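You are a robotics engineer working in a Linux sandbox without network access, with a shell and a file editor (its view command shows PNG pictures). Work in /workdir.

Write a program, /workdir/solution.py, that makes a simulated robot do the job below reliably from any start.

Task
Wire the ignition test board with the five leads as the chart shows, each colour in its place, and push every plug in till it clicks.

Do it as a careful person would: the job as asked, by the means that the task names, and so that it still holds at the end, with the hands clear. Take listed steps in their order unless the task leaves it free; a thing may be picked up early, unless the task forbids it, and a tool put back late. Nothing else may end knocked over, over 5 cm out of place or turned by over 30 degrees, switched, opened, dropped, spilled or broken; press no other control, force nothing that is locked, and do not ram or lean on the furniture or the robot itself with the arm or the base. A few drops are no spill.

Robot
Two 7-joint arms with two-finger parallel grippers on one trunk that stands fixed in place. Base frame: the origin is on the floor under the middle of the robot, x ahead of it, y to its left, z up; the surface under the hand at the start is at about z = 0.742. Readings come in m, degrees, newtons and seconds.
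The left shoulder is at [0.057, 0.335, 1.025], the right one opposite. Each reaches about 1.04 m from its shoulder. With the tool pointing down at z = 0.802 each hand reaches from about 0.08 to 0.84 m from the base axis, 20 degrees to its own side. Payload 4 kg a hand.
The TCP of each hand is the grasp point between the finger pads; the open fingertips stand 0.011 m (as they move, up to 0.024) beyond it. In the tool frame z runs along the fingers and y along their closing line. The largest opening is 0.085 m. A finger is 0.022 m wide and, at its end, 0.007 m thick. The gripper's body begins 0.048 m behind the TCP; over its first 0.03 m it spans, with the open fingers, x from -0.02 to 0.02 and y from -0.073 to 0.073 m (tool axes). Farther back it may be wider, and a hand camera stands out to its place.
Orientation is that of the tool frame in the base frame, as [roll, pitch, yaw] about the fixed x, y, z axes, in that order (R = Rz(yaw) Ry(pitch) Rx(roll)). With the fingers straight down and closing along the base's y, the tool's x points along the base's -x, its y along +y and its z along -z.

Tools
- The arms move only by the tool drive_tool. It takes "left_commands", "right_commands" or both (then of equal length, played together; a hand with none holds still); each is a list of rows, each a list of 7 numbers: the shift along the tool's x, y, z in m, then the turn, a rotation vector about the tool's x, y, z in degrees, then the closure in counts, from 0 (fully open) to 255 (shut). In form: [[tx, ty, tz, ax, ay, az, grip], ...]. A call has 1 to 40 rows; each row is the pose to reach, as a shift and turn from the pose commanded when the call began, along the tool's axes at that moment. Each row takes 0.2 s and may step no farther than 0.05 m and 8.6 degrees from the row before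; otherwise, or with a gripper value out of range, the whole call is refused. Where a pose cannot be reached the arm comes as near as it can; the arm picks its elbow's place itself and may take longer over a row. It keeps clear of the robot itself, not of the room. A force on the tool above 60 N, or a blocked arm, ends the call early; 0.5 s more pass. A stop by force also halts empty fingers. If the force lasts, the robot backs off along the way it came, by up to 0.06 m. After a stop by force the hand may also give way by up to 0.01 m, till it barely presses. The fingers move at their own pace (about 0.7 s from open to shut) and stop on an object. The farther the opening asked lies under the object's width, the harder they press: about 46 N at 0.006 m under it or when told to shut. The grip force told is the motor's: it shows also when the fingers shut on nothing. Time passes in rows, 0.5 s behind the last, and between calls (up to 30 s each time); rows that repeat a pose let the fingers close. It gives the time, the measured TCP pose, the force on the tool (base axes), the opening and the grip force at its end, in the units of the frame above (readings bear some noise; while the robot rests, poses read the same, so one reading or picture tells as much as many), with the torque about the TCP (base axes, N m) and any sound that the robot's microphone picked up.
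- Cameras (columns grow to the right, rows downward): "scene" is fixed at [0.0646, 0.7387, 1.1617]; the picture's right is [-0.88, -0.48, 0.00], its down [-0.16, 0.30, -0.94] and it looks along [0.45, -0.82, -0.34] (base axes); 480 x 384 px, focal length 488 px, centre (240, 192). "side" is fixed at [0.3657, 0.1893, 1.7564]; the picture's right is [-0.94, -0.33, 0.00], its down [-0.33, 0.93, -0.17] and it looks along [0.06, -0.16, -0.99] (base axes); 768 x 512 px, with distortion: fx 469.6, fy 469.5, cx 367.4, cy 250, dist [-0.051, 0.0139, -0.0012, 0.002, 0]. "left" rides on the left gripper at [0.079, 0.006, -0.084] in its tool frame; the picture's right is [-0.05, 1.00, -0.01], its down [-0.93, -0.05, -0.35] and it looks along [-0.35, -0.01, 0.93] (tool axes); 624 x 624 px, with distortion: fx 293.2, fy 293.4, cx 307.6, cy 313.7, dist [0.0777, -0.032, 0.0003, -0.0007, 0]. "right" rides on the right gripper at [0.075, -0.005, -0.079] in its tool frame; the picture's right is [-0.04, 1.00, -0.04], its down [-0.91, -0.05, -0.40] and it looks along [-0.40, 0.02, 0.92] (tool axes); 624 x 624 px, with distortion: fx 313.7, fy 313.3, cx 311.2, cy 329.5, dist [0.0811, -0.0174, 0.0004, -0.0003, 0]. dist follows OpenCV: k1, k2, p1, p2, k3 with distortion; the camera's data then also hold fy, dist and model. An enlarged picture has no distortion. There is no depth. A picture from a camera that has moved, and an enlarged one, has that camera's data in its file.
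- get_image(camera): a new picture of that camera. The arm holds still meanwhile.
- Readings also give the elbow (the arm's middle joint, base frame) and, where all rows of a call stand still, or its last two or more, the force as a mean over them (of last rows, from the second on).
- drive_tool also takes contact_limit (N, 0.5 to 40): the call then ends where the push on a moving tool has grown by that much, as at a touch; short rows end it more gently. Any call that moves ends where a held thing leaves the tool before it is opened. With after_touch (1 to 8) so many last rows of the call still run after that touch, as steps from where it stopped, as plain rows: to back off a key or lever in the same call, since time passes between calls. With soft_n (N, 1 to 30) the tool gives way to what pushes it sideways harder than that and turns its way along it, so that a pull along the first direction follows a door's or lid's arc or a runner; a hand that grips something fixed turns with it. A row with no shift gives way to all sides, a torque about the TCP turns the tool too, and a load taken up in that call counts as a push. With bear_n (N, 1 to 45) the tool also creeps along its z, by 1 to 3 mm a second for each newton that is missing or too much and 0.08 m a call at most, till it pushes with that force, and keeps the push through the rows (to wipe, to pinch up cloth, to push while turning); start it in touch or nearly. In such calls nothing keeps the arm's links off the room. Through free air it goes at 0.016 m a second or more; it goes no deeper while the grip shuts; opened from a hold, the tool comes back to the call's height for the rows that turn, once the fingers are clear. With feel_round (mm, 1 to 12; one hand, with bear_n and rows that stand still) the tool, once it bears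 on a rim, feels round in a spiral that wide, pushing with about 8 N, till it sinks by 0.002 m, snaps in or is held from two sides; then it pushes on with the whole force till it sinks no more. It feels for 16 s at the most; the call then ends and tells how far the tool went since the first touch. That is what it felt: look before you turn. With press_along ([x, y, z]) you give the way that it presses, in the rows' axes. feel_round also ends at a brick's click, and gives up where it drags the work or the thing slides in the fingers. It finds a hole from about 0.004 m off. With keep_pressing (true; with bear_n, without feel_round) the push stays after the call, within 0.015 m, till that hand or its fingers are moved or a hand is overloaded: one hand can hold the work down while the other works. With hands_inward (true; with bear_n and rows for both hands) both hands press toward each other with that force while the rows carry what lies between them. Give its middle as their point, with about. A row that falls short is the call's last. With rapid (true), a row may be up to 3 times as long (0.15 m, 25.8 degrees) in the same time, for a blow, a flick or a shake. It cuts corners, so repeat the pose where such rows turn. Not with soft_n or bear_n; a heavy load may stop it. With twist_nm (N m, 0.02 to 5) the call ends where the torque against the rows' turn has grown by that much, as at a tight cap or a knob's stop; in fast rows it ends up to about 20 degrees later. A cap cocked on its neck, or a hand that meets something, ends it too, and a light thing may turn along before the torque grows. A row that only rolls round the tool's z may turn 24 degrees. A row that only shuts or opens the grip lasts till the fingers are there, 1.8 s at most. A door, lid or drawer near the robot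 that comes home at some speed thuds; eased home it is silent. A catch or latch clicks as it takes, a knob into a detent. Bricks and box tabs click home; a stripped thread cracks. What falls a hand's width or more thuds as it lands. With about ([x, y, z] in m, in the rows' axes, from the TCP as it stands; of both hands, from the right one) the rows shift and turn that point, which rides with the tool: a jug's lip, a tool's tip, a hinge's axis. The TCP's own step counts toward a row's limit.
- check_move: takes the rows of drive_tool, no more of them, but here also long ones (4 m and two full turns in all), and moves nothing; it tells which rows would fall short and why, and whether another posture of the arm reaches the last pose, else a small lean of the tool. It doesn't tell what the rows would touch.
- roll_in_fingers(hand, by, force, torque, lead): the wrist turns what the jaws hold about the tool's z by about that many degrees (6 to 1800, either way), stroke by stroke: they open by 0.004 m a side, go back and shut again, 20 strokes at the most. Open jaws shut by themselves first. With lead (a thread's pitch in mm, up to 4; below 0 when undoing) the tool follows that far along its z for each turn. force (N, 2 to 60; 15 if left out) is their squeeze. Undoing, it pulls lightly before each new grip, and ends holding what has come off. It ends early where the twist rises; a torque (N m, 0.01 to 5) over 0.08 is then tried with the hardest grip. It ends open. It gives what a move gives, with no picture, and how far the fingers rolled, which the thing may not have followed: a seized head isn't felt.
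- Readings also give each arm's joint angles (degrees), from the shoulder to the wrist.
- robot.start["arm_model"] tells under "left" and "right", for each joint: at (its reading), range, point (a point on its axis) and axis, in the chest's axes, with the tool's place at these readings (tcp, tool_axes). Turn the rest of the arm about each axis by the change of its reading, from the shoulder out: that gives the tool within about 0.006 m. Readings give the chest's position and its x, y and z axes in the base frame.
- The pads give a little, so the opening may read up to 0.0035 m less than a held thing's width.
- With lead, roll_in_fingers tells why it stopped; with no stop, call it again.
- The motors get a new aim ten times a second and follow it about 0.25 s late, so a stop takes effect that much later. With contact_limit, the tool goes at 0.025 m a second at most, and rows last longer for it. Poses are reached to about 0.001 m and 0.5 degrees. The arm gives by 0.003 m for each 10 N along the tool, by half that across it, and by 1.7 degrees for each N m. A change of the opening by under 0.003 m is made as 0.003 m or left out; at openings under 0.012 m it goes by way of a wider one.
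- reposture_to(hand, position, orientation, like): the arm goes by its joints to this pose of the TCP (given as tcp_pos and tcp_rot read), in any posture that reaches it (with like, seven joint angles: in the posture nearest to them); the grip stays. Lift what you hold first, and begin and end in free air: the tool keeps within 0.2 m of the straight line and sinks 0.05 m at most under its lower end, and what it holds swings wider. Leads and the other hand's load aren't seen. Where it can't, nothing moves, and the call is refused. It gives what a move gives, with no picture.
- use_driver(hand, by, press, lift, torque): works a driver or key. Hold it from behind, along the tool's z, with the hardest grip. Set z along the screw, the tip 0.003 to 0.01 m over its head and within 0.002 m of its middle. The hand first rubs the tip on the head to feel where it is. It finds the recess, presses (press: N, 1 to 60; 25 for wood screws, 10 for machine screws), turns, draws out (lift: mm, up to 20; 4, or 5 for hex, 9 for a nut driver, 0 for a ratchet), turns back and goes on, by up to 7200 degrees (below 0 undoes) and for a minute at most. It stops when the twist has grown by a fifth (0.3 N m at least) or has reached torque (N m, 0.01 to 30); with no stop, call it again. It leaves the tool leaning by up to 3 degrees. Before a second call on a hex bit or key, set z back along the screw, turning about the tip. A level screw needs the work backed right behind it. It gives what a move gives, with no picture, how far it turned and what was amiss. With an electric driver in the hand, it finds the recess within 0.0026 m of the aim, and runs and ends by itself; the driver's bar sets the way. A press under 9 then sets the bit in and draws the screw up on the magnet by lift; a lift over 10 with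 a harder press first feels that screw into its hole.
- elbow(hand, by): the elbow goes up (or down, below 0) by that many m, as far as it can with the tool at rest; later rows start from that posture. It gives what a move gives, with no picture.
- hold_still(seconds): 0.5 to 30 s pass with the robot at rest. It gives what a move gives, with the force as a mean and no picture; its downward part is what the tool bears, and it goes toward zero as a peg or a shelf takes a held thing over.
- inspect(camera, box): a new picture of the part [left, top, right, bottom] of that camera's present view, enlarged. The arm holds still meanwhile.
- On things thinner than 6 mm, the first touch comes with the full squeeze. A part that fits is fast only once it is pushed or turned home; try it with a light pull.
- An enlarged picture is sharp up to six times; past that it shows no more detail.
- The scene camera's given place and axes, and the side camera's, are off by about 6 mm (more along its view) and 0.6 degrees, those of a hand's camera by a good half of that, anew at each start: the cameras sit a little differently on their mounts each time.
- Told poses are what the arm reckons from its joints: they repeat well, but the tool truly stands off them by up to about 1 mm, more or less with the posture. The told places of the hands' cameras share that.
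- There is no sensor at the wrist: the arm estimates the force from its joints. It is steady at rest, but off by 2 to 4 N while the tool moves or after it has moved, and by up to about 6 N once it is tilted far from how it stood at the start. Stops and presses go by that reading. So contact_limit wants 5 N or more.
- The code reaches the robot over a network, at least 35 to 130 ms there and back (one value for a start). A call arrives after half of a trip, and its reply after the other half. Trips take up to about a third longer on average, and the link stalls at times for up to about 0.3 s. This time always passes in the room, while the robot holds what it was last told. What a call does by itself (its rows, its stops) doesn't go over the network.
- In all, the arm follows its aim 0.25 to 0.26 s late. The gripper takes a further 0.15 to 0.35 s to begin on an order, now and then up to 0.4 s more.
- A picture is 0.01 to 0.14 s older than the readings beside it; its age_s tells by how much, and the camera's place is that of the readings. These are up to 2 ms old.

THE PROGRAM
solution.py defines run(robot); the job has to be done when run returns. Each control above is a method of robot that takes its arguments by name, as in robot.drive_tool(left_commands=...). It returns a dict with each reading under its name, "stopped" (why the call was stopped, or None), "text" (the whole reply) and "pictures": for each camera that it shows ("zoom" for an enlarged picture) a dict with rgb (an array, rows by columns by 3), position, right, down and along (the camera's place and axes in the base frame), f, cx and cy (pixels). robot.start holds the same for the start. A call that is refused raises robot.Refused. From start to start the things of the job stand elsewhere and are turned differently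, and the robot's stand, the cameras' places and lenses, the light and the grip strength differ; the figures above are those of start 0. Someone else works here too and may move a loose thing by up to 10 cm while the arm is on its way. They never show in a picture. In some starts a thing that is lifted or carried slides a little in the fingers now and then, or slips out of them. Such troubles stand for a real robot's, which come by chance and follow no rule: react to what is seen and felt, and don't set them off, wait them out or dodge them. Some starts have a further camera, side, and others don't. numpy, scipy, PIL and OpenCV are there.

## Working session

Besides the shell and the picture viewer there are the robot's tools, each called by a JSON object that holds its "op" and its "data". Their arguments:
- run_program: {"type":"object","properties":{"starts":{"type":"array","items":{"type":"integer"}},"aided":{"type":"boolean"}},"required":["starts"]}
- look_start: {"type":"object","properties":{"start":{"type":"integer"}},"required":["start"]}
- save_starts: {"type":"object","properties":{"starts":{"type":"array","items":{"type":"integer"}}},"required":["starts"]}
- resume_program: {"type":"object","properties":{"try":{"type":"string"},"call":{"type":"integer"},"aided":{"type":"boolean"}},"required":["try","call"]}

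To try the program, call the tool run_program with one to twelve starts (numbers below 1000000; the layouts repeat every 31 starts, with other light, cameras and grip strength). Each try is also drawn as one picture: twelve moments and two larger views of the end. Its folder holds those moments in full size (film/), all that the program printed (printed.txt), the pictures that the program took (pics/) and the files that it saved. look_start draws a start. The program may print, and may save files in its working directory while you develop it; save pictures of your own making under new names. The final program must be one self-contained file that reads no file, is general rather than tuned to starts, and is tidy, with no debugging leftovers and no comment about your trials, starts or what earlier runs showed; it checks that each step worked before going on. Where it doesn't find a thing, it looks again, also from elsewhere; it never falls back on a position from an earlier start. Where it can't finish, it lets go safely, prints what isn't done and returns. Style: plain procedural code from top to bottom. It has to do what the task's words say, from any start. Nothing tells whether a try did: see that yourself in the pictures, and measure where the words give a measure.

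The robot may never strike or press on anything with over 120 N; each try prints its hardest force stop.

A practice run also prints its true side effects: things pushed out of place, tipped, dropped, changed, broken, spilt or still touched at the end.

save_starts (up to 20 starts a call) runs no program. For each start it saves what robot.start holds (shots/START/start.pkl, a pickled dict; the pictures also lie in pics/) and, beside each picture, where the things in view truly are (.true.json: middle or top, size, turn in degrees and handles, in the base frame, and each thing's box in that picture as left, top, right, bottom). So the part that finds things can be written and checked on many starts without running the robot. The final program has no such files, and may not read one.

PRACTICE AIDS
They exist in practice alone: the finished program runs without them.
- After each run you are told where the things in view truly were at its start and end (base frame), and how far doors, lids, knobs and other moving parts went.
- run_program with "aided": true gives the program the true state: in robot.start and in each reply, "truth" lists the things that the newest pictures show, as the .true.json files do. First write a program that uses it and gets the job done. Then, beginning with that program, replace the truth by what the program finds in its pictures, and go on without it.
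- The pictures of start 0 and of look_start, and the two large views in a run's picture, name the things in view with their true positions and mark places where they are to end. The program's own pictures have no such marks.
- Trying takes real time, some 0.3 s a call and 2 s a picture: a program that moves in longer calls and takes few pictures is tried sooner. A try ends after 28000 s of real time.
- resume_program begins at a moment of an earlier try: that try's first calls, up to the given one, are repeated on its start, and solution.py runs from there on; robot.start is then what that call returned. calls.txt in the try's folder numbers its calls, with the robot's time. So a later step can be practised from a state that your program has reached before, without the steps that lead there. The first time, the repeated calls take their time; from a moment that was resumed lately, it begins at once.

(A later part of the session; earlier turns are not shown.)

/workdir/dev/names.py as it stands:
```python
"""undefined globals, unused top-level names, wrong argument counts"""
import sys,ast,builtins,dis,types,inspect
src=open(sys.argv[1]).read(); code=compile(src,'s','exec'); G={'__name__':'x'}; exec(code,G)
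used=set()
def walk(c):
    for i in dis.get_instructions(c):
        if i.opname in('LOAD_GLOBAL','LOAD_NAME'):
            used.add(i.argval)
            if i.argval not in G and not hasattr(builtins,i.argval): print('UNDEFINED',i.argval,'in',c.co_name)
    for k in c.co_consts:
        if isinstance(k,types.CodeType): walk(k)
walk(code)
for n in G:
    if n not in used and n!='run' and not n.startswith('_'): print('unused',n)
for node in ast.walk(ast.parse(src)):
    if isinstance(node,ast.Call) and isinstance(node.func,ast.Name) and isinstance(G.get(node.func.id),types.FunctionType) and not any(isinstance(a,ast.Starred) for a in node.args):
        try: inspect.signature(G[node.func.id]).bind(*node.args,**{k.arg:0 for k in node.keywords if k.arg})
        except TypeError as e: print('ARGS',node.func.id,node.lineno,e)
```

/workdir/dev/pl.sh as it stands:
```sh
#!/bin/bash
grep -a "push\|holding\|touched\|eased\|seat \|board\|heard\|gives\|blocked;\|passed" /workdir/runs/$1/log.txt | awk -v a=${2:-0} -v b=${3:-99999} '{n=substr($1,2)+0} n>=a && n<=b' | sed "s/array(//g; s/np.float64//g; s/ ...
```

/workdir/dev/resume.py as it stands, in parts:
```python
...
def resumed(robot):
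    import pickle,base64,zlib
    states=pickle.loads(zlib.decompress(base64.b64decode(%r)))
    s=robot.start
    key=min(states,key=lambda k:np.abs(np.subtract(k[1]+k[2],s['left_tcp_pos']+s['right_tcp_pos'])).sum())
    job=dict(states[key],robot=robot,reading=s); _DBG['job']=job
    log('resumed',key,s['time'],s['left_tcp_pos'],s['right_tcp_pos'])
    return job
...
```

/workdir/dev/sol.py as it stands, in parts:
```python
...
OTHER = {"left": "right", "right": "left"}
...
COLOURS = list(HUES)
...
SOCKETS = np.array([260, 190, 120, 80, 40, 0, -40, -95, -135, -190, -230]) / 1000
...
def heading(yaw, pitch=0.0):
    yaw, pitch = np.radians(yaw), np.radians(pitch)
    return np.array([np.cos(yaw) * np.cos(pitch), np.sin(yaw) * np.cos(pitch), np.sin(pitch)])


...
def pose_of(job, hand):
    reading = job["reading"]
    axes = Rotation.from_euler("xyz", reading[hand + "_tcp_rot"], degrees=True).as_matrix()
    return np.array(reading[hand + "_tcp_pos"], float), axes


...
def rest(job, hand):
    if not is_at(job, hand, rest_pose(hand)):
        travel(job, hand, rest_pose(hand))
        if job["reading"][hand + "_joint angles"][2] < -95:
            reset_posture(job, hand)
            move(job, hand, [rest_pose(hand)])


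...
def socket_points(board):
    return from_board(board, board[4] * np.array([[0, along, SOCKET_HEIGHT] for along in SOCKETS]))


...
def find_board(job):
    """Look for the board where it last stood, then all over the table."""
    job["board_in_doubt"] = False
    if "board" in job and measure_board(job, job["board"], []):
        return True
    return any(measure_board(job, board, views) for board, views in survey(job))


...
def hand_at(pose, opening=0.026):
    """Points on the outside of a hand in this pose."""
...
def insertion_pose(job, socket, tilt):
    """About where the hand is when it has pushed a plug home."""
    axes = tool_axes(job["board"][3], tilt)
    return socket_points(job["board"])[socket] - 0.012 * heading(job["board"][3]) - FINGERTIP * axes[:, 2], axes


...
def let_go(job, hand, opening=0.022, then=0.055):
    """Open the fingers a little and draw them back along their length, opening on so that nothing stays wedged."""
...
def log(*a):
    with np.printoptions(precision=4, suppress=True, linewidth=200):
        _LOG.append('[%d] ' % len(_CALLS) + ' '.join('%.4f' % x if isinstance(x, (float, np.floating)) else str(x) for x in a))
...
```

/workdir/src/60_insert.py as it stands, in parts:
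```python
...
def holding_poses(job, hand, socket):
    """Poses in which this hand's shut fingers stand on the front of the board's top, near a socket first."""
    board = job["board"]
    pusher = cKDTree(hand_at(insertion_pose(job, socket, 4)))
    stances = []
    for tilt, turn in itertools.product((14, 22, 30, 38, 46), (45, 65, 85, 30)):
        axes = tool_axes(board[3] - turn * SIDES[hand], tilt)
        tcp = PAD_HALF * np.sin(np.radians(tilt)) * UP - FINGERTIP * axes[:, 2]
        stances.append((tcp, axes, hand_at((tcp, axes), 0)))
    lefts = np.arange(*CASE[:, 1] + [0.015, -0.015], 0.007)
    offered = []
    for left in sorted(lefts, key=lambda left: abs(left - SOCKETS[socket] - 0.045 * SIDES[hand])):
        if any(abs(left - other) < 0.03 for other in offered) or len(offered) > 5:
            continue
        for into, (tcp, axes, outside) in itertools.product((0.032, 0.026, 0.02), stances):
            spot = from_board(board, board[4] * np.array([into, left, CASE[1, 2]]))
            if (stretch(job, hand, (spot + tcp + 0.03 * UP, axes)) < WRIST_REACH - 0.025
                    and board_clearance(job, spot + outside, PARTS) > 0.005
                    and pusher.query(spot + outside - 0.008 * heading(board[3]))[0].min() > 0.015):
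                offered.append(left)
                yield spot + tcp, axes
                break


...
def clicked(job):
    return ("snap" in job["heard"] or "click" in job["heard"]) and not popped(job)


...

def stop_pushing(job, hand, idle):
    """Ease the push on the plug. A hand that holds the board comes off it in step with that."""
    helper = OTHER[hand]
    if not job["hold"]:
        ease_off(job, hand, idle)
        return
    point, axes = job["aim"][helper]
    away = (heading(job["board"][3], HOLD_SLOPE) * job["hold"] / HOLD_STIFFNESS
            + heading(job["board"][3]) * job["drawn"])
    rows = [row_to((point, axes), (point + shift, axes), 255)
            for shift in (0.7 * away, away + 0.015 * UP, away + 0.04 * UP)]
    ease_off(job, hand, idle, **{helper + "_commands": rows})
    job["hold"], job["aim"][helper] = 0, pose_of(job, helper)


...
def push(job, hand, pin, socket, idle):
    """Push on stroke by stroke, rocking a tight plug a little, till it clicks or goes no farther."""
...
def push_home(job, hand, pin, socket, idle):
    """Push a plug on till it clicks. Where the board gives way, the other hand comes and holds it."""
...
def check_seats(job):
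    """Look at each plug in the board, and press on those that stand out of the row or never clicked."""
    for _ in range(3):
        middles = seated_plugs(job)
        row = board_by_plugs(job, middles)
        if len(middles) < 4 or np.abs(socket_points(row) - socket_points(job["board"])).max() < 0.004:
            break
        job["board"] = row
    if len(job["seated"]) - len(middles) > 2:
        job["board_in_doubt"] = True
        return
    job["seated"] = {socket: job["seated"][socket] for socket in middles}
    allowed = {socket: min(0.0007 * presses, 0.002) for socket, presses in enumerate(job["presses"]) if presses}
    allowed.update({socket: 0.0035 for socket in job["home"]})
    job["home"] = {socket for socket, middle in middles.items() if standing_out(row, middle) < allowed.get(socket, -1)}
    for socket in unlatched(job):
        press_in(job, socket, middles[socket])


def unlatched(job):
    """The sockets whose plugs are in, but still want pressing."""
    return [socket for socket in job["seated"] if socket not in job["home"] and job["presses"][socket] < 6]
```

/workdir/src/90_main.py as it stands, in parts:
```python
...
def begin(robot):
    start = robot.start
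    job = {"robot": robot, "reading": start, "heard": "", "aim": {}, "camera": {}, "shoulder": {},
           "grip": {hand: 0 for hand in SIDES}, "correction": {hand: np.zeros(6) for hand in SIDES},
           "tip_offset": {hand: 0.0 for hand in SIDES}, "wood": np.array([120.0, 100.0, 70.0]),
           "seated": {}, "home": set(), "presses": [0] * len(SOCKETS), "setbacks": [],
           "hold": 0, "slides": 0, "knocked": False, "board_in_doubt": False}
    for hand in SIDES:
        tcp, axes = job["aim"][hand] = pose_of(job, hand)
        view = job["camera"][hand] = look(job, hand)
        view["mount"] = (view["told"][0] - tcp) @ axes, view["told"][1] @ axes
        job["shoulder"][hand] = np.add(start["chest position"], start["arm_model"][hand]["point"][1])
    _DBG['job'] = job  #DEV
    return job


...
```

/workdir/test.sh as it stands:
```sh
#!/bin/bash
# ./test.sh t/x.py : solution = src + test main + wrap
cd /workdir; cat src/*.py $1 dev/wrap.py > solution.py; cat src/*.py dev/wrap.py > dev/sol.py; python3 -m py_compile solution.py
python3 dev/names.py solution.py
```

{"op": "resume_program", "data": {"try": "060_start21", "call": 723, "aided": true}}

```text
start 21: the program ran to its end; ended at 1275 s after 36 calls; force stops 0; side effects: none; picture: runs/062_start21/film.png
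truly, at the start (base frame, m): red lead middle [0.362, 0.011, 0.735]; red plug middle [0.469, -0.046, 0.737], turned -137.0 degrees; red plug middle [0.435, -0.062, 0.737], turned -110.0 degrees; orange lead middle [0.334, -0.254, 0.734]; orange plug middle [0.443, -0.273, 0.737], turned -114.0 degrees; orange plug middle [0.439, -0.234, 0.737], turned -83.0 degrees; green lead middle [0.276, 0.192, 0.733]; green plug middle [0.384, 0.198, 0.737], turned -85.0 degrees; green plug middle [0.392, 0.17, 0.737], turned -87.0 degrees; blue lead middle [0.358, -0.17, 0.733]; blue plug middle [0.45, -0.185, 0.737], turned -121.0 degrees; blue plug middle [0.474, -0.226, 0.737], turned -117.0 degrees; yellow lead middle [0.397, 0.05, 0.733]; yellow plug middle [0.478, 0.13, 0.737], turned -69.0 degrees; yellow plug middle [0.529, 0.028, 0.737], turned -91.0 degrees; ignition test board middle [0.605, -0.108, 0.806], turned -95.0 degrees
truly, at the end (base frame, m): red lead middle [0.401, -0.27, 0.745]; red plug middle [0.519, -0.249, 0.759], turned -103.0 degrees; red plug middle [0.499, -0.336, 0.759], turned -103.0 degrees; orange lead middle [0.334, -0.254, 0.734]; orange plug middle [0.443, -0.272, 0.737], turned -114.0 degrees; orange plug middle [0.441, -0.242, 0.737], turned -87.0 degrees; green lead middle [0.426, -0.187, 0.743]; green plug middle [0.547, -0.125, 0.759], turned -102.0 degrees; green plug middle [0.507, -0.299, 0.759], turned -103.0 degrees; blue lead middle [0.477, 0.016, 0.744]; blue plug middle [0.564, -0.051, 0.759], turned -103.0 degrees; blue plug middle [0.586, 0.05, 0.759], turned -103.0 degrees; yellow lead middle [0.48, 0.074, 0.742]; yellow plug middle [0.601, 0.114, 0.759], turned -103.0 degrees; yellow plug middle [0.571, -0.014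, 0.759], turned -103.0 degrees; ignition test board middle [0.618, -0.117, 0.806], turned -103.0 degrees
[0.    0.    0.    0.036 0.   ] {0, 1, 2, 3, 5, 8, 9, 10}
[3] touched True [ 0.9531 -2.4339 -0.3503]
[4] holding 25 0.0000 [ 3.7251 -3.7701 17.7   ]
[4] push 4.3 [-0.7  0.5  0.4] [ 4. -4. 18.]
[5] push 4.2 [-6.2  2.   1.6] [ 5. -6. 24.]
[6] push 4.4 [-10.4   2.4   3.7] [ 5. -6. 24.]
[7] push 6.5 [-10.8   3.    2.9] [ 5. -6. 24.]
[8] push 7.2 [-15.8   3.7   3.7] [ 5. -6. 23.]
[9] holding 45 0.0102 [19.5506 -1.21   26.2   ]
[10] push 7.6 [-19.2   5.3   5. ] [21. -4. 36.]
[11] push 8.8 [-20.5   4.2   5.1] [22. -4. 37.]
[12] push 9.2 [-23.5   5.3   6.1] [22. -4. 37.]
[13] push 9.6 [-27.    5.5   6.2] [22. -3. 36.]
[14] push 12.3 [-28.6   5.7   8.2] [22. -4. 36.]
[15] heard snap
[15] push 13.6 [-30.2   5.9   7.8] [22. -3. 36.]
```

```bash
cd /workdir && for d in runs/0[2-4]*; do f=$d/solution.py; [ -f $f ] && echo "$(basename $d) $(grep -a -o 'for into, (tcp, axes, outside) in itertools.product(([^)]*)' $f | sed 's/.*((//') | $(grep -a -c 'blocked;\|is blocked\|was blocked' $d/log.txt 2>/dev/null) $(grep -a -c 'passed its' $d/log.txt 2>/dev/null) $(grep -a -c 'touched' $d/log.txt 2>/dev/null) | $(tail -1 $d/printed.txt | cut -c1-30)"; done | awk -F'|' '$1 ~ /0\./' | cut -c1-110
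```

```text
032_start0 0.097, 0.108, 0.07, 0.04, 0.033, 0.027) | 0 0 10 | 10 of 10 plugs are home.
032_start10 0.097, 0.108, 0.07, 0.04, 0.033, 0.027) | 2 0 14 | 10 of 10 plugs are home.
032_start11 0.097, 0.108, 0.07, 0.04, 0.033, 0.027) | 0 0 11 | 10 of 10 plugs are home.
032_start13 0.097, 0.108, 0.07, 0.04, 0.033, 0.027) | 1 0 10 | 10 of 10 plugs are home.
032_start4 0.097, 0.108, 0.07, 0.04, 0.033, 0.027) | 0 0 10 | 10 of 10 plugs are home.
032_start5 0.097, 0.108, 0.07, 0.04, 0.033, 0.027) | 0 0 11 | 10 of 10 plugs are home.
032_start6 0.097, 0.108, 0.07, 0.04, 0.033, 0.027) | 2 0 10 | 10 of 10 plugs are home.
032_start9 0.097, 0.108, 0.07, 0.04, 0.033, 0.027) | 3 0 10 | 10 of 10 plugs are home.
033_start12 0.097, 0.108, 0.07, 0.04, 0.033, 0.027) | 0 0 10 | 10 of 10 plugs are home.
033_start14 0.097, 0.108, 0.07, 0.04, 0.033, 0.027) | 2 0 12 | 10 of 10 plugs are home.
033_start15 0.097, 0.108, 0.07, 0.04, 0.033, 0.027) | 0 0 0 | Not done: no lead is plugged i
033_start32 0.097, 0.108, 0.07, 0.04, 0.033, 0.027) | 0 1 12 | 10 of 10 plugs are home.
033_start33 0.097, 0.108, 0.07, 0.04, 0.033, 0.027) | 0 0 8 | 8 of 10 plugs are home.
033_start34 0.097, 0.108, 0.07, 0.04, 0.033, 0.027) | 2 0 10 | 10 of 10 plugs are home.
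033_start36 0.097, 0.108, 0.07, 0.04, 0.033, 0.027) | 1 0 16 | 9 of 10 plugs are home.
033_start37 0.097, 0.108, 0.07, 0.04, 0.033, 0.027) | 0 0 11 | 10 of 10 plugs are home.
033_start38 0.097, 0.108, 0.07, 0.04, 0.033, 0.027) | 0 0 9 | 9 of 10 plugs are home.
033_start39 0.097, 0.108, 0.07, 0.04, 0.033, 0.027) | 0 0 10 | 10 of 10 plugs are home.
033_start40 0.097, 0.108, 0.07, 0.04, 0.033, 0.027) | 3 0 10 | 10 of 10 plugs are home.
033_start44 0.097, 0.108, 0.07, 0.04, 0.033, 0.027) | 1 0 11 | 10 of 10 plugs are home.
034_start38 0.097, 0.108, 0.07, 0.04, 0.033, 0.027) | 0 0 0 | 
035_start38 0.097, 0.108, 0.07, 0.04, 0.033, 0.027) | 0 0 0 | 
036_start36 0.097, 0.108, 0.07, 0.04, 0.033, 0.027) | 0 0 0 | 
037_start15 0.097, 0.108, 0.07, 0.04, 0.033, 0.027) | 2 0 12 | 10 of 10 plugs are home.
037_start32 0.097, 0.108, 0.07, 0.04, 0.033, 0.027) | 2 1 11 | 10 of 10 plugs are home.
037_start33 0.097, 0.108, 0.07, 0.04, 0.033, 0.027) | 0 0 10 | 10 of 10 plugs are home.
037_start35 0.097, 0.108, 0.07, 0.04, 0.033, 0.027) | 0 0 10 | 10 of 10 plugs are home.
037_start36 0.097, 0.108, 0.07, 0.04, 0.033, 0.027) | 1 1 12 | 10 of 10 plugs are home.
037_start38 0.097, 0.108, 0.07, 0.04, 0.033, 0.027) | 0 1 11 | 10 of 10 plugs are home.
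037_start41 0.097, 0.108, 0.07, 0.04, 0.033, 0.027) | 3 1 11 | 10 of 10 plugs are home.
037_start42 0.097, 0.108, 0.07, 0.04, 0.033, 0.027) | 0 0 10 | 10 of 10 plugs are home.
037_start43 0.097, 0.108, 0.07, 0.04, 0.033, 0.027) | 0 0 11 | 10 of 10 plugs are home.
037_start45 0.097, 0.108, 0.07, 0.04, 0.033, 0.027) | 0 0 11 | 10 of 10 plugs are home.
038_start32 0.097, 0.108, 0.07, 0.04, 0.033, 0.027) | 0 1 11 | 10 of 10 plugs are home.
038_start38 0.097, 0.108, 0.07, 0.04, 0.033, 0.027) | 0 0 10 | 10 of 10 plugs are home.
038_start41 0.097, 0.108, 0.07, 0.04, 0.033, 0.027) | 2 0 12 | 10 of 10 plugs are home.
038_start62 0.097, 0.108, 0.07, 0.04, 0.033, 0.027) | 0 0 11 | 10 of 10 plugs are home.
038_start63 0.097, 0.108, 0.07, 0.04, 0.033, 0.027) | 0 1 10 | 10 of 10 plugs are home.
038_start65 0.097, 0.108, 0.07, 0.04, 0.033, 0.027) | 2 0 10 | 10 of 10 plugs are home.
038_start67 0.097, 0.108, 0.07, 0.04, 0.033, 0.027) | 0 0 10 | 10 of 10 plugs are home.
038_start70 0.097, 0.108, 0.07, 0.04, 0.033, 0.027) | 0 0 10 | 10 of 10 plugs are home.
038_start74 0.097, 0.108, 0.07, 0.04, 0.033, 0.027) | 0 0 10 | 10 of 10 plugs are home.
038_start75 0.097, 0.108, 0.07, 0.04, 0.033, 0.027) | 1 0 11 | 10 of 10 plugs are home.
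039_start43 0.097, 0.108, 0.07, 0.04, 0.033, 0.027) | 2 0 2 | 2 of 10 plugs are home.
039_start65 0.097, 0.108, 0.07, 0.04, 0.033, 0.027) | 1 0 4 | 3 of 10 plugs are home.
040_start10 0.097, 0.108, 0.07, 0.04, 0.033, 0.027) | 0 0 14 | 10 of 10 plugs are home.
040_start11 0.097, 0.108, 0.07, 0.04, 0.033, 0.027) | 0 0 10 | 10 of 10 plugs are home.
040_start14 0.097, 0.108, 0.07, 0.04, 0.033, 0.027) | 0 0 10 | 10 of 10 plugs are home.
040_start32 0.097, 0.108, 0.07, 0.04, 0.033, 0.027) | 0 1 12 | 10 of 10 plugs are home.
040_start36 0.097, 0.108, 0.07, 0.04, 0.033, 0.027) | 0 0 11 | 10 of 10 plugs are home.
040_start5 0.097, 0.108, 0.07, 0.04, 0.033, 0.027) | 0 0 12 | 10 of 10 plugs are home.
040_start63 0.097, 0.108, 0.07, 0.04, 0.033, 0.027) | 0 1 12 | 10 of 10 plugs are home.
040_start7 0.097, 0.108, 0.07, 0.04, 0.033, 0.027) | 0 0 11 | 10 of 10 plugs are home.
041_start63 0.097, 0.108, 0.07, 0.04, 0.033, 0.027) | 0 0 0 | KeyError: 'time'
042_start63 0.097, 0.108, 0.07, 0.04, 0.033, 0.027) | 0 0 0 | 671.3 [8.4, 0.9, 11.8] [-3.3, 
043_start63 0.097, 0.108, 0.07, 0.04, 0.033, 0.027) | 0 1 0 | 671.2 [1.1, 0.7, -0.4] [-0.3, 
044_start32 0.097, 0.108, 0.07, 0.04, 0.033, 0.027) | 0 2 14 | events []
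044_start62 0.097, 0.108, 0.07, 0.04, 0.033, 0.027) | 0 0 14 | events []
044_start63 0.097, 0.108, 0.07, 0.04, 0.033, 0.027) | 0 7 14 | events [(8, 1, [56.0, 40.0, 0.
044_start70 0.097, 0.108, 0.07, 0.04, 0.033, 0.027) | 0 0 14 | events []
045_start63 0.097, 0.108, 0.07, 0.04, 0.033, 0.027) | 1 0 0 | [-3.7, -1.3, 3.6] snap
046_start63 0.097, 0.108, 0.07, 0.04, 0.033, 0.027) | 2 0 0 | 15 [16.3  1.6 -0.6] [-176.2, -
047_start14 0.034, 0.027) | 0 0 0 | 10 of 10 plugs are home.
047_start32 0.034, 0.027) | 0 0 0 | 10 of 10 plugs are home.
047_start36 0.034, 0.027) | 0 0 1 | 10 of 10 plugs are home.
047_start41 0.034, 0.027) | 0 0 0 | 10 of 10 plugs are home.
047_start5 0.034, 0.027) | 0 0 0 | 10 of 10 plugs are home.
047_start63 0.034, 0.027) | 0 0 0 | 10 of 10 plugs are home.
047_start65 0.034, 0.027) | 0 0 0 | 10 of 10 plugs are home.
047_start7 0.034, 0.027) | 0 0 8 | 10 of 10 plugs are home.
048_start101 0.034, 0.027) | 0 0 2 | 10 of 10 plugs are home.
048_start102 0.034, 0.027) | 0 1 7 | 7 of 10 plugs are home.
048_start104 0.034, 0.027) | 0 0 0 | 10 of 10 plugs are home.
048_start105 0.034, 0.027) | 0 0 0 | 10 of 10 plugs are home.
048_start106 0.034, 0.027) | 0 0 9 | 10 of 10 plugs are home.
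048_start108 0.034, 0.027) | 0 0 0 | 10 of 10 plugs are home.
048_start93 0.034, 0.027) | 0 0 9 | 10 of 10 plugs are home.
048_start95 0.034, 0.027) | 0 0 2 | 10 of 10 plugs are home.
048_start97 0.034, 0.027) | 0 0 0 | 10 of 10 plugs are home.
048_start99 0.034, 0.027) | 0 0 0 | 10 of 10 plugs are home.
049_start102 0.032, 0.026, 0.02) | 1 0 2 | 10 of 10 plugs are home.
049_start106 0.032, 0.026, 0.02) | 7 0 10 | 10 of 10 plugs are home.
049_start126 0.032, 0.026, 0.02) | 2 0 3 | 10 of 10 plugs are home.
049_start133 0.032, 0.026, 0.02) | 0 0 0 | 10 of 10 plugs are home.
049_start135 0.032, 0.026, 0.02) | 0 0 1 | 10 of 10 plugs are home.
049_start93 0.032, 0.026, 0.02) | 0 0 5 | 10 of 10 plugs are home.
```

```bash
cd /workdir && cat > /tmp/a.py <<'E'
import re,glob,numpy as np
res=[];yaws=[]
for d in sorted(glob.glob('runs/04[7-9]*')+glob.glob('runs/05*')+glob.glob('runs/060*')):
    try: L=open(d+'/log.txt',errors='ignore').read().split('\n')
    except: continue
    seats=[l for l in L if '] seat ' in l][-10:]
    if len(seats)<10: continue
    S=np.array([260,190,120,80,40,0,-40,-95,-135,-190,-230])
    rows=[]
    for l in seats:
        v=[float(x) for x in re.findall(r'-?\d+\.?\d*',l)]
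        rows.append((int(v[1]),v[2],v[5]))
    if len({r[0] for r in rows})<10: continue
    s=S[[r[0] for r in rows]]; x=np.array([r[1] for r in rows]); y=np.array([r[2] for r in rows])
    r=x-np.polyval(np.polyfit(s,x,1),s); y-=np.median(y)
    snaps=sum('heard' in l and 'snap' in l for l in L); pops=sum('heard' in l and 'pop' in l for l in L)
    k=np.argmin(r)
    print(d[5:],'out %.1f @%d'%(-r[k],rows[k][0]),'yaw %.1f'%np.abs(y).max(),snaps,pops,end=' | ')
E
python3 /tmp/a.py
```

```text
047_start14 out 0.3 @10 yaw 0.4 10 0 | 047_start32 out 0.4 @5 yaw 0.4 10 0 | 047_start36 out 0.7 @6 yaw 0.6 10 0 | 047_start41 out 0.8 @6 yaw 0.8 10 0 | 047_start5 out 0.4 @0 yaw 0.9 10 0 | 047_start63 out 0.7 @6 yaw 0.9 10 0 | 047_start65 out 0.3 @10 yaw 0.7 10 0 | 047_start7 out 1.1 @5 yaw 0.7 10 0 | 048_start101 out 1.2 @0 yaw 1.1 10 0 | 048_start104 out 0.6 @1 yaw 0.8 10 0 | 048_start105 out 0.7 @9 yaw 1.1 10 0 | 048_start106 out 1.5 @6 yaw 0.5 10 0 | 048_start108 out 0.6 @2 yaw 1.1 10 0 | 048_start93 out 0.2 @2 yaw 0.8 10 0 | 048_start95 out 1.7 @10 yaw 2.0 10 0 | 048_start97 out 1.5 @5 yaw 0.5 10 0 | 048_start99 out 0.6 @0 yaw 0.5 10 0 | 049_start102 out 0.4 @10 yaw 2.1 10 0 | 049_start106 out 0.5 @6 yaw 0.4 11 1 | 049_start126 out 1.0 @9 yaw 0.7 10 0 | 049_start133 out 0.2 @0 yaw 0.9 10 0 | 049_start135 out 0.4 @0 yaw 0.6 10 0 | 049_start93 out 0.2 @9 yaw 0.7 10 0 | 054_start49 out 0.6 @0 yaw 0.5 10 0 | 054_start52 out 1.0 @8 yaw 0.8 10 0 | 055_start18 out 1.1 @10 yaw 0.5 10 0 | 055_start21 out 0.4 @6 yaw 0.6 10 0 | 059_start101 out 0.6 @0 yaw 0.7 10 0 | 059_start102 out 0.9 @5 yaw 0.5 10 0 | 059_start126 out 0.7 @0 yaw 0.7 10 0 | 059_start21 out 0.6 @0 yaw 2.1 9 0 | 060_start102 out 0.8 @10 yaw 0.6 10 0 | 060_start126 out 0.8 @6 yaw 0.8 10 0 | 060_start18 out 0.9 @10 yaw 0.7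 10 0 | 060_start21 out 1.5 @6 yaw 1.0 9 0 | 
```

```bash
cd /workdir && cp -r src dev/src_v12 && python3 - <<'E'
import re
def sub(f,a,b):
    s=open(f).read(); assert s.count(a)==1,(f,a,s.count(a)); open(f,'w').write(s.replace(a,b))
f='src/60_insert.py'
sub(f,'''    """Poses in which this hand's shut fingers stand on the front of the board's top, near a socket first."""
    board = job["board"]
    pusher = cKDTree(hand_at(insertion_pose(job, socket, 4)))
''','''    """Poses in which this hand's shut fingers stand on the front of the board's top, near a socket first.

    For a further push on a board that slides, they may stand in its middle to get nearer to the push's line.
    """
    board, lean, intos = job["board"], 4, (0.032, 0.026, 0.02)
    if socket in job["seated"] and job["slides"]:
        lean, intos = np.degrees(np.arcsin(-job["aim"][OTHER[hand]][1][2, 0])) - 3, intos + (0.05, 0.07, 0.08)
    pusher = cKDTree(hand_at(insertion_pose(job, socket, lean)))
''')
sub(f,'itertools.product((0.032, 0.026, 0.02), stances)','itertools.product(intos, stances)')
sub(f,'''    stop_pushing(job, hand, idle)
    log('eased\'''','''    job["full_presses"][socket] += socket in job["seated"] and force > 40
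    stop_pushing(job, hand, idle)
    log('eased\'''')
sub(f,'''    allowed = {socket: min(0.0007 * presses, 0.002) for socket, presses in enumerate(job["presses"]) if presses}
''','''    allowed = {socket: min(0.0007 * count, 0.002) for socket, count in enumerate(job["full_presses"]) if count}
''')
sub(f,'''    """Look at each plug in the board, and press on those that stand out of the row or never clicked."""
''','''    """Press again on each plug, unless it stands in the row and has clicked or withstood a full push."""
''')
sub('src/90_main.py','''           "seated": {}, "home": set(), "presses": [0] * len(SOCKETS), "setbacks": [],
           "hold": 0,''','''           "seated": {}, "home": set(), "presses": [0] * len(SOCKETS), "full_presses": [0] * len(SOCKETS),
           "setbacks": [], "hold": 0,''')
E
cat > t/x.py <<'E'
def run(robot):
    job = resumed(robot)
    job['full_presses'] = [0] * 11
    hand, helper, socket = 'left', 'right', 1
    inward = heading(job['board'][3])
    tcp, axes = pose_of(job, hand)
    pin = (socket_points(job['board'])[socket] + 0.0043 * inward - tcp) @ axes
    push_home(job, hand, pin, socket, np.array([-0.2, -0.4, -0.3]))
    job['seated'][socket] = COLOURS.index('blue')
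    let_go(job, hand, then=0); rest(job, helper)
    while unlatched(job):
        find_board(job); check_seats(job)
    find_board(job); print(job['board'], job['home'], job['presses'])
    print('\n'.join(l[:80] for l in _LOG if any(k in l for k in ('push', 'hold', 'heard', 'blocked', 'touched'))))
E
python3 dev/resume.py t/x.py 060_start21:723
```

```text
(no output)
```

{"op": "resume_program", "data": {"try": "060_start21", "call": 723, "aided": true}}

```text
start 21: the program ran to its end; ended at 1352 s after 93 calls; force stops 0; side effects: none; picture: runs/063_start21/film.png
truly, at the start (base frame, m): red lead middle [0.362, 0.011, 0.735]; red plug middle [0.469, -0.046, 0.737], turned -137.0 degrees; red plug middle [0.435, -0.062, 0.737], turned -110.0 degrees; orange lead middle [0.334, -0.254, 0.734]; orange plug middle [0.443, -0.273, 0.737], turned -114.0 degrees; orange plug middle [0.439, -0.234, 0.737], turned -83.0 degrees; green lead middle [0.276, 0.192, 0.733]; green plug middle [0.384, 0.198, 0.737], turned -85.0 degrees; green plug middle [0.392, 0.17, 0.737], turned -87.0 degrees; blue lead middle [0.358, -0.17, 0.733]; blue plug middle [0.45, -0.185, 0.737], turned -121.0 degrees; blue plug middle [0.474, -0.226, 0.737], turned -117.0 degrees; yellow lead middle [0.397, 0.05, 0.733]; yellow plug middle [0.478, 0.13, 0.737], turned -69.0 degrees; yellow plug middle [0.529, 0.028, 0.737], turned -91.0 degrees; ignition test board middle [0.605, -0.108, 0.806], turned -95.0 degrees
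truly, at the end (base frame, m): red lead middle [0.383, -0.26, 0.744]; red plug middle [0.504, -0.244, 0.759], turned -107.0 degrees; red plug middle [0.477, -0.329, 0.759], turned -107.0 degrees; orange lead middle [0.334, -0.254, 0.734]; orange plug middle [0.443, -0.272, 0.737], turned -114.0 degrees; orange plug middle [0.441, -0.242, 0.737], turned -87.0 degrees; green lead middle [0.415, -0.181, 0.743]; green plug middle [0.542, -0.123, 0.759], turned -107.0 degrees; green plug middle [0.488, -0.293, 0.759], turned -108.0 degrees; blue lead middle [0.484, 0.022, 0.744]; blue plug middle [0.565, -0.05, 0.759], turned -108.0 degrees; blue plug middle [0.596, 0.048, 0.759], turned -107.0 degrees; yellow lead middle [0.492, 0.079, 0.742]; yellow plug middle [0.615, 0.111, 0.759], turned -107.0 degrees; yellow plug middle [0.576, -0.014, 0.759], turned -108.0 degrees; ignition test board middle [0.614, -0.12, 0.806], turned -107.0 degrees
[  0.55231139  -0.12504896   0.73172933 -17.46678191   0.93916854] {0, 1, 2, 3, 5, 8, 9, 10} [1, 1, 0, 0, 0, 0, 0, 0, 0, 0, 0]
[3] touched True [ 1.1801 -1.6583 -0.3502]
[4] holding 25 0.0000 [ 4.2128 -3.6596 22.3   ]
[4] push 4.3 [0.1 0.5 0.4] [ 4. -4. 22.]
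[5] push 4.2 [-6.   2.   1.7] [ 4. -5. 25.]
[6] push 4.4 [-10.4   2.1   3.5] [ 4. -4. 25.]
[7] push 6.5 [-10.7   3.1   2.6] [ 4. -4. 25.]
[8] push 7.8 [-15.    3.6   3.5] [ 4. -4. 25.]
[9] holding 45 0.0117 [20.0291 -1.5117 27.1   ]
[10] push 8.4 [-18.8   4.8   4.2] [22. -4. 37.]
[11] push 8.6 [-23.    4.9   5.8] [22. -4. 37.]
[12] push 10.9 [-21.6   4.9   4.1] [22. -4. 37.]
[13] push 13.2 [-21.3   4.    5.1] [22. -4. 37.]
[14] push 15.1 [-22.2   5.2   4.2] [23. -4. 38.]
[15] push 17.9 [-22.1   4.8   6. ] [23. -5. 38.]
[16] push 19.6 [-25.1   5.9   5. ] [23. -5. 38.]
[64] touched True [ 0.6069  1.876  -0.5875]
[65] holding 25 0.0000 [ 3.6182 -1.1657 17.7   ]
[65] push 9.7 [ 1.8 -0.6 -0.6] [ 4. -1. 18.]
[66] push 9.7 [-4.4  0.3  0.4] [ 5. -3. 23.]
[67] push 9.8 [-8.6  0.7  2.3] [ 5. -2. 23.]
[68] push 9.8 [-14.1   0.4   3.6] [ 5. -2. 23.]
[69] holding 45 0.0094 [19.5786  0.0933 28.2   ]
[70] push 9.8 [-19.8   1.6   5.1] [22. -1. 36.]
[71] push 11.6 [-21.8   2.6   4.9] [23. -2. 38.]
[72] heard snap
[72] push 13.1 [-24.8   1.5   4.3] [23. -2. 38.]
```

```bash
cd /workdir && cat t/lim.py && ./test.sh t/lim.py && awk 'length>120' src/*.py | grep -v '#DEV$'; python3 -c "print([(n,n%31) for n in (171,174,176,177,178,179,106)])"
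```

```text
_work = work_on
def work_on(job, colour):
    _DBG['n'] = _DBG.get('n', 0) + 1
    if _DBG['n'] > LIMIT: raise StopIteration
    _work(job, colour)
_wire = wire
def wire(job):
    try: _wire(job)
    except StopIteration: log('LIMIT')
LIMIT = 34
[(171, 16), (174, 19), (176, 21), (177, 22), (178, 23), (179, 24), (106, 13)]
```

{"op": "run_program", "data": {"starts": [21,106,171,174,176,177,178,179], "aided": true}}

```text
start 21: the program ran to its end; ended at 1958 s after 1175 calls; force stops 0; side effects: none; picture: runs/064_start21/film.png
truly, at the start (base frame, m): red lead middle [0.362, 0.011, 0.735]; red plug middle [0.469, -0.046, 0.737], turned -137.0 degrees; red plug middle [0.435, -0.062, 0.737], turned -110.0 degrees; orange lead middle [0.334, -0.254, 0.734]; orange plug middle [0.443, -0.273, 0.737], turned -114.0 degrees; orange plug middle [0.439, -0.234, 0.737], turned -83.0 degrees; green lead middle [0.276, 0.192, 0.733]; green plug middle [0.384, 0.198, 0.737], turned -85.0 degrees; green plug middle [0.392, 0.17, 0.737], turned -87.0 degrees; blue lead middle [0.358, -0.17, 0.733]; blue plug middle [0.45, -0.185, 0.737], turned -121.0 degrees; blue plug middle [0.474, -0.226, 0.737], turned -117.0 degrees; yellow lead middle [0.397, 0.05, 0.733]; yellow plug middle [0.478, 0.13, 0.737], turned -69.0 degrees; yellow plug middle [0.529, 0.028, 0.737], turned -91.0 degrees; ignition test board middle [0.605, -0.108, 0.806], turned -95.0 degrees
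truly, at the end (base frame, m): red lead middle [0.391, -0.259, 0.747]; red plug middle [0.511, -0.246, 0.759], turned -107.0 degrees; red plug middle [0.484, -0.331, 0.759], turned -107.0 degrees; orange lead middle [0.425, -0.156, 0.747]; orange plug middle [0.522, -0.21, 0.759], turned 73.0 degrees; orange plug middle [0.538, -0.161, 0.759], turned 73.0 degrees; green lead middle [0.434, -0.18, 0.753]; green plug middle [0.495, -0.296, 0.759], turned 85.0 degrees; green plug middle [0.549, -0.125, 0.759], turned -107.0 degrees; blue lead middle [0.491, 0.034, 0.757]; blue plug middle [0.571, -0.053, 0.759], turned 73.0 degrees; blue plug middle [0.602, 0.046, 0.759], turned -107.0 degrees; yellow lead middle [0.498, 0.077, 0.743]; yellow plug middle [0.622, 0.109, 0.759], turned -107.0 degrees; yellow plug middle [0.582, -0.017, 0.759], turned -108.0 degrees; dowel sleeve middle [0.415, 0.423, 0.749], turned -47.0 degrees
10 of 10 plugs are home.

start 106: the program ran to its end; ended at 1567 s after 905 calls; force stops 0; side effects: none; picture: runs/064_start106/film.png
truly, at the start (base frame, m): red lead middle [0.485, -0.014, 0.745]; red plug middle [0.591, 0.033, 0.748], turned -79.0 degrees; red plug middle [0.601, -0.018, 0.748], turned -79.0 degrees; orange lead middle [0.395, -0.235, 0.745]; orange plug middle [0.513, -0.237, 0.748], turned -101.0 degrees; orange plug middle [0.501, -0.248, 0.748], turned -90.0 degrees; green lead middle [0.601, 0.299, 0.745]; green plug middle [0.701, 0.277, 0.748], turned -132.0 degrees; green plug middle [0.683, 0.193, 0.748], turned -136.0 degrees; blue lead middle [0.443, -0.117, 0.745]; blue plug middle [0.574, -0.079, 0.748], turned -80.0 degrees; blue plug middle [0.528, -0.18, 0.748], turned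 -88.0 degrees; yellow lead middle [0.502, 0.096, 0.745]; yellow plug middle [0.584, 0.193, 0.748], turned -47.0 degrees; yellow plug middle [0.611, 0.111, 0.748], turned -48.0 degrees; ignition test board middle [0.726, -0.027, 0.817], turned -104.0 degrees
truly, at the end (base frame, m): red lead middle [0.529, -0.15, 0.753]; red plug middle [0.604, -0.234, 0.77], turned -111.0 degrees; red plug middle [0.635, -0.151, 0.77], turned -110.0 degrees; orange lead middle [0.555, -0.057, 0.76]; orange plug middle [0.648, -0.116, 0.77], turned -111.0 degrees; orange plug middle [0.666, -0.068, 0.77], turned -32.0 degrees; green lead middle [0.552, -0.095, 0.76]; green plug middle [0.617, -0.199, 0.77], turned 70.0 degrees; green plug middle [0.679, -0.033, 0.77], turned -110.0 degrees; blue lead middle [0.628, 0.118, 0.756]; blue plug middle [0.705, 0.038, 0.77], turned -111.0 degrees; blue plug middle [0.741, 0.134, 0.77], turned -110.0 degrees; yellow lead middle [0.642, 0.178, 0.754]; yellow plug middle [0.763, 0.196, 0.77], turned -110.0 degrees; yellow plug middle [0.718, 0.073, 0.77], turned -111.0 degrees; dowel sleeve middle [0.661, 0.456, 0.76], turned -89.0 degrees
10 of 10 plugs are home.

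start 171: the program ran to its end; ended at 1377 s after 744 calls; force stops 0; side effects: none; picture: runs/064_start171/film.png
truly, at the start (base frame, m): red lead middle [0.394, -0.041, 0.733]; red plug middle [0.498, -0.085, 0.736], turned -108.0 degrees; red plug middle [0.489, -0.103, 0.736], turned -113.0 degrees; orange lead middle [0.313, -0.338, 0.732]; orange plug middle [0.374, -0.271, 0.736], turned -82.0 degrees; orange plug middle [0.451, -0.322, 0.736], turned -68.0 degrees; green lead middle [0.451, 0.181, 0.732]; green plug middle [0.563, 0.213, 0.736], turned -87.0 degrees; green plug middle [0.566, 0.161, 0.736], turned -87.0 degrees; blue lead middle [0.399, -0.172, 0.732]; blue plug middle [0.517, -0.161, 0.736], turned -88.0 degrees; blue plug middle [0.506, -0.193, 0.736], turned -90.0 degrees; yellow lead middle [0.475, 0.137, 0.735]; yellow plug middle [0.534, 0.03, 0.736], turned -168.0 degrees; yellow plug middle [0.504, 0.038, 0.736], turned -138.0 degrees; ignition test board middle [0.641, -0.17, 0.807], turned -97.0 degrees
truly, at the end (base frame, m): red lead middle [0.463, -0.361, 0.744]; red plug middle [0.568, -0.317, 0.759], turned 84.0 degrees; red plug middle [0.56, -0.409, 0.759], turned 84.0 degrees; orange lead middle [0.47, -0.258, 0.74]; orange plug middle [0.572, -0.279, 0.759], turned -96.0 degrees; orange plug middle [0.577, -0.227, 0.759], turned -95.0 degrees; green lead middle [0.484, -0.27, 0.744]; green plug middle [0.563, -0.37, 0.759], turned -96.0 degrees; green plug middle [0.581, -0.188, 0.759], turned -95.0 degrees; blue lead middle [0.494, -0.037, 0.744]; blue plug middle [0.588, -0.111, 0.759], turned -96.0 degrees; blue plug middle [0.598, -0.006, 0.759], turned -96.0 degrees; yellow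 lead middle [0.501, 0.009, 0.742]; yellow plug middle [0.59, -0.073, 0.759], turned -96.0 degrees; yellow plug middle [0.604, 0.062, 0.759], turned -95.0 degrees; dowel sleeve middle [0.441, 0.438, 0.747], turned -126.0 degrees
10 of 10 plugs are home.

start 174: the program ran to its end; ended at 841 s after 547 calls; force stops 0; side effects: ig board tipped; ig board was pushed out of place; picture: runs/064_start174/film.png
truly, at the start (base frame, m): red lead middle [0.422, -0.155, 0.742]; red plug middle [0.535, -0.139, 0.746], turned -89.0 degrees; red plug middle [0.529, -0.208, 0.746], turned -125.0 degrees; orange lead middle [0.386, -0.388, 0.742]; orange plug middle [0.451, -0.301, 0.746], turned -62.0 degrees; orange plug middle [0.522, -0.388, 0.746], turned -85.0 degrees; green lead middle [0.525, 0.168, 0.742]; green plug middle [0.603, 0.22, 0.746], turned -84.0 degrees; green plug middle [0.648, 0.184, 0.746], turned -102.0 degrees; blue lead middle [0.347, -0.245, 0.742]; blue plug middle [0.467, -0.199, 0.746], turned -55.0 degrees; blue plug middle [0.438, -0.247, 0.746], turned -90.0 degrees; yellow lead middle [0.41, 0.046, 0.743]; yellow plug middle [0.485, -0.01, 0.746], turned -138.0 degrees; yellow plug middle [0.526, 0.008, 0.746], turned -125.0 degrees; ignition test board middle [0.675, -0.186, 0.816], turned -99.0 degrees
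truly, at the end (base frame, m): red lead middle [0.421, -0.15, 0.742]; red plug middle [0.535, -0.139, 0.746], turned -89.0 degrees; red plug middle [0.526, -0.196, 0.746], turned -127.0 degrees; orange lead middle [0.474, -0.245, 0.742]; orange plug middle [0.495, -0.368, 0.746], turned 180.0 degrees; orange plug middle [0.522, -0.309, 0.746], turned -113.0 degrees; green lead middle [0.525, 0.168, 0.742]; green plug middle [0.603, 0.22, 0.746], turned -84.0 degrees; green plug middle [0.648, 0.184, 0.746], turned -102.0 degrees; blue lead middle [0.789, -0.153, 0.96]; blue plug middle [0.815, -0.207, 0.866], turned -78.0 degrees; blue plug middle [0.795, -0.104, 0.866], turned -79.0 degrees; yellow lead middle [0.782, -0.11, 0.958]; yellow plug middle [0.808, -0.17, 0.866], turned -78.0 degrees; yellow plug middle [0.783, -0.038, 0.866], turned -81.0 degrees; dowel sleeve middle [0.449, 0.4, 0.757], turned -71.0 degrees
Not done: the red lead is not home in socket 9 from the left.
Not done: the red lead is not home in socket 11 from the left.
Not done: the orange lead is not home in socket 7 from the left.
Not done: the orange lead is not home in socket 8 from the left.
Not done: the green lead is not home in socket 10 from the left.
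Not done: the green lead is not home in socket 6 from the left.
4 of 10 plugs are home.

start 176: the program ran to its end; ended at 1226 s after 678 calls; force stops 0; side effects: none; picture: runs/064_start176/film.png
truly, at the start (base frame, m): red lead middle [0.362, 0.01, 0.735]; red plug middle [0.468, -0.046, 0.737], turned -137.0 degrees; red plug middle [0.435, -0.062, 0.737], turned -110.0 degrees; orange lead middle [0.334, -0.254, 0.734]; orange plug middle [0.443, -0.273, 0.737], turned -114.0 degrees; orange plug middle [0.439, -0.234, 0.737], turned -83.0 degrees; green lead middle [0.276, 0.192, 0.733]; green plug middle [0.384, 0.198, 0.737], turned -84.0 degrees; green plug middle [0.392, 0.17, 0.737], turned -87.0 degrees; blue lead middle [0.356, -0.171, 0.733]; blue plug middle [0.448, -0.185, 0.737], turned -119.0 degrees; blue plug middle [0.473, -0.225, 0.737], turned -115.0 degrees; yellow lead middle [0.397, 0.05, 0.733]; yellow plug middle [0.478, 0.129, 0.737], turned -69.0 degrees; yellow plug middle [0.529, 0.028, 0.737], turned -91.0 degrees; ignition test board middle [0.605, -0.108, 0.806], turned -95.0 degrees
truly, at the end (base frame, m): red lead middle [0.421, -0.276, 0.743]; red plug middle [0.515, -0.341, 0.759], turned -95.0 degrees; red plug middle [0.524, -0.252, 0.759], turned -95.0 degrees; orange lead middle [0.435, -0.163, 0.748]; orange plug middle [0.527, -0.214, 0.759], turned -96.0 degrees; orange plug middle [0.532, -0.163, 0.759], turned -161.0 degrees; green lead middle [0.425, -0.199, 0.742]; green plug middle [0.536, -0.125, 0.759], turned -95.0 degrees; green plug middle [0.519, -0.303, 0.759], turned -90.0 degrees; blue lead middle [0.438, 0.012, 0.744]; blue plug middle [0.553, 0.053, 0.759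], turned -95.0 degrees; blue plug middle [0.543, -0.05, 0.759], turned -96.0 degrees; yellow lead middle [0.457, 0.065, 0.743]; yellow plug middle [0.546, -0.013, 0.759], turned -96.0 degrees; yellow plug middle [0.559, 0.118, 0.759], turned -95.0 degrees; dowel sleeve middle [0.415, 0.423, 0.749], turned -47.0 degrees
10 of 10 plugs are home.

start 177: the program ran to its end; ended at 1283 s after 673 calls; force stops 0; side effects: none; picture: runs/064_start177/film.png
truly, at the start (base frame, m): red lead middle [0.345, 0.063, 0.743]; red plug middle [0.456, 0.046, 0.743], turned -91.0 degrees; red plug middle [0.431, -0.017, 0.743], turned -131.0 degrees; orange lead middle [0.279, -0.268, 0.74]; orange plug middle [0.344, -0.165, 0.743], turned -7.0 degrees; orange plug middle [0.37, -0.226, 0.743], turned -31.0 degrees; green lead middle [0.26, 0.246, 0.74]; green plug middle [0.36, 0.329, 0.743], turned -83.0 degrees; green plug middle [0.379, 0.193, 0.743], turned -81.0 degrees; blue lead middle [0.345, -0.09, 0.74]; blue plug middle [0.448, -0.063, 0.743], turned -60.0 degrees; blue plug middle [0.461, -0.078, 0.743], turned -74.0 degrees; yellow lead middle [0.312, 0.098, 0.74]; yellow plug middle [0.409, 0.164, 0.743], turned -68.0 degrees; yellow plug middle [0.428, 0.116, 0.744], turned -70.0 degrees; ignition test board middle [0.594, 0.06, 0.817], turned -89.0 degrees
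truly, at the end (base frame, m): red lead middle [0.415, -0.156, 0.757]; red plug middle [0.526, -0.196, 0.767], turned 91.0 degrees; red plug middle [0.525, -0.101, 0.767], turned 91.0 degrees; orange lead middle [0.416, -0.018, 0.758]; orange plug middle [0.524, -0.061, 0.767], turned -89.0 degrees; orange plug middle [0.523, -0.006, 0.767], turned -85.0 degrees; green lead middle [0.421, -0.061, 0.753]; green plug middle [0.523, 0.034, 0.767], turned -89.0 degrees; green plug middle [0.525, -0.156, 0.767], turned -89.0 degrees; blue lead middle [0.426, 0.186, 0.772]; blue plug middle [0.52, 0.224, 0.767], turned -168.0 degrees; blue plug middle [0.522, 0.114, 0.767], turned 91.0 degrees; yellow lead middle [0.411, 0.222, 0.75]; yellow plug middle [0.519, 0.294, 0.767], turned -89.0 degrees; yellow plug middle [0.52, 0.154, 0.767], turned -89.0 degrees; plug cap middle [0.475, 0.5, 0.769], turned -123.0 degrees
10 of 10 plugs are home.

start 178: the program ran to its end; ended at 1154 s after 642 calls; force stops 0; side effects: none; picture: runs/064_start178/film.png
truly, at the start (base frame, m): red lead middle [0.386, 0.023, 0.752]; red plug middle [0.488, 0.081, 0.755], turned -71.0 degrees; red plug middle [0.503, 0.032, 0.755], turned -76.0 degrees; orange lead middle [0.393, -0.242, 0.751]; orange plug middle [0.489, -0.191, 0.755], turned -89.0 degrees; orange plug middle [0.507, -0.21, 0.755], turned -61.0 degrees; green lead middle [0.355, 0.342, 0.751]; green plug middle [0.415, 0.395, 0.755], turned -87.0 degrees; green plug middle [0.49, 0.375, 0.755], turned -61.0 degrees; blue lead middle [0.396, -0.059, 0.751]; blue plug middle [0.476, -0.013, 0.755], turned -111.0 degrees; blue plug middle [0.528, -0.062, 0.755], turned -98.0 degrees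; yellow lead middle [0.381, 0.094, 0.753]; yellow plug middle [0.465, 0.181, 0.755], turned -56.0 degrees; yellow plug middle [0.487, 0.135, 0.755], turned -61.0 degrees; ignition test board middle [0.634, 0.084, 0.831], turned -80.0 degrees
truly, at the end (base frame, m): red lead middle [0.487, -0.163, 0.768]; red plug middle [0.604, -0.186, 0.78], turned 99.0 degrees; red plug middle [0.589, -0.09, 0.78], turned 99.0 degrees; orange lead middle [0.471, -0.04, 0.763]; orange plug middle [0.581, -0.049, 0.78], turned -81.0 degrees; orange plug middle [0.573, 0.007, 0.78], turned -81.0 degrees; green lead middle [0.486, -0.077, 0.762]; green plug middle [0.598, -0.146, 0.78], turned 99.0 degrees; green plug middle [0.566, 0.047, 0.78], turned -80.0 degrees; blue lead middle [0.436, 0.157, 0.764]; blue plug middle [0.535, 0.24, 0.78], turned -81.0 degrees; blue plug middle [0.553, 0.128, 0.78], turned -81.0 degrees; yellow lead middle [0.426, 0.223, 0.762]; yellow plug middle [0.523, 0.311, 0.78], turned -81.0 degrees; yellow plug middle [0.546, 0.169, 0.78], turned -81.0 degrees; head washer middle [0.366, 0.548, 0.767], turned -58.0 degrees
10 of 10 plugs are home.

start 179: the program ran to its end; ended at 1013 s after 561 calls; force stops 0; side effects: none; picture: runs/064_start179/film.png
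truly, at the start (base frame, m): red lead middle [0.429, 0.062, 0.741]; red plug middle [0.489, 0.092, 0.745], turned -110.0 degrees; red plug middle [0.568, 0.074, 0.745], turned -61.0 degrees; orange lead middle [0.383, -0.227, 0.741]; orange plug middle [0.498, -0.206, 0.745], turned -105.0 degrees; orange plug middle [0.492, -0.274, 0.745], turned -91.0 degrees; green lead middle [0.367, 0.21, 0.741]; green plug middle [0.454, 0.27, 0.745], turned -73.0 degrees; green plug middle [0.488, 0.237, 0.745], turned -81.0 degrees; blue lead middle [0.431, -0.021, 0.742]; blue plug middle [0.534, -0.014, 0.745], turned -117.0 degrees; blue plug middle [0.524, -0.126, 0.745], turned -129.0 degrees; yellow lead middle [0.368, 0.138, 0.741]; yellow plug middle [0.459, 0.214, 0.745], turned -59.0 degrees; yellow plug middle [0.488, 0.137, 0.745], turned -91.0 degrees; ignition test board middle [0.642, 0.014, 0.817], turned -96.0 degrees
truly, at the end (base frame, m): red lead middle [0.438, -0.171, 0.751]; red plug middle [0.554, -0.135, 0.768], turned -97.0 degrees; red plug middle [0.543, -0.228, 0.768], turned -96.0 degrees; orange lead middle [0.45, -0.063, 0.75]; orange plug middle [0.564, -0.042, 0.768], turned -96.0 degrees; orange plug middle [0.558, -0.096, 0.768], turned -96.0 degrees; green lead middle [0.455, -0.083, 0.753]; green plug middle [0.569, -0.003, 0.768], turned -96.0 degrees; green plug middle [0.548, -0.189, 0.768], turned -97.0 degrees; blue lead middle [0.486, 0.135, 0.75]; blue plug middle [0.578, 0.076, 0.768], turned -97.0 degrees; blue plug middle [0.59, 0.184, 0.768], turned -96.0 degrees; yellow lead middle [0.481, 0.199, 0.752]; yellow plug middle [0.597, 0.253, 0.768], turned -96.0 degrees; yellow plug middle [0.582, 0.115, 0.768], turned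 -96.0 degrees; long head nut middle [0.487, 0.499, 0.762], turned -104.0 degrees
10 of 10 plugs are home.
```

```bash
cd /workdir && grep -a -n "TAKE\|\] board\|heard" runs/064_start174/log.txt | sed "s/array(//g; s/np.float64//g; s/  */ /g" | cut -c1-120
```

```text
4:[31] board [ 0.6145 -0.2007 0.7403 -8.7212 0.9566] err 0.0924 28
11:[60] TAKE yellow [-0.122 0.194 0.0105] -31.2212 0 left
27:[93] heard snap
32:[105] TAKE yellow [-0.112 0.126 0.0057] -98.6839 2 left
55:[152] heard snap
60:[164] TAKE blue [-0.148 -0.02 0.0057] 36.3120 3 right
76:[201] heard snap
81:[213] TAKE blue [-0.128 0.226 0.0057] 58.7758 1 left
101:[257] heard snap
106:[269] TAKE orange [-0.064 -0.2 0.0057] 6.3000 7 right
```

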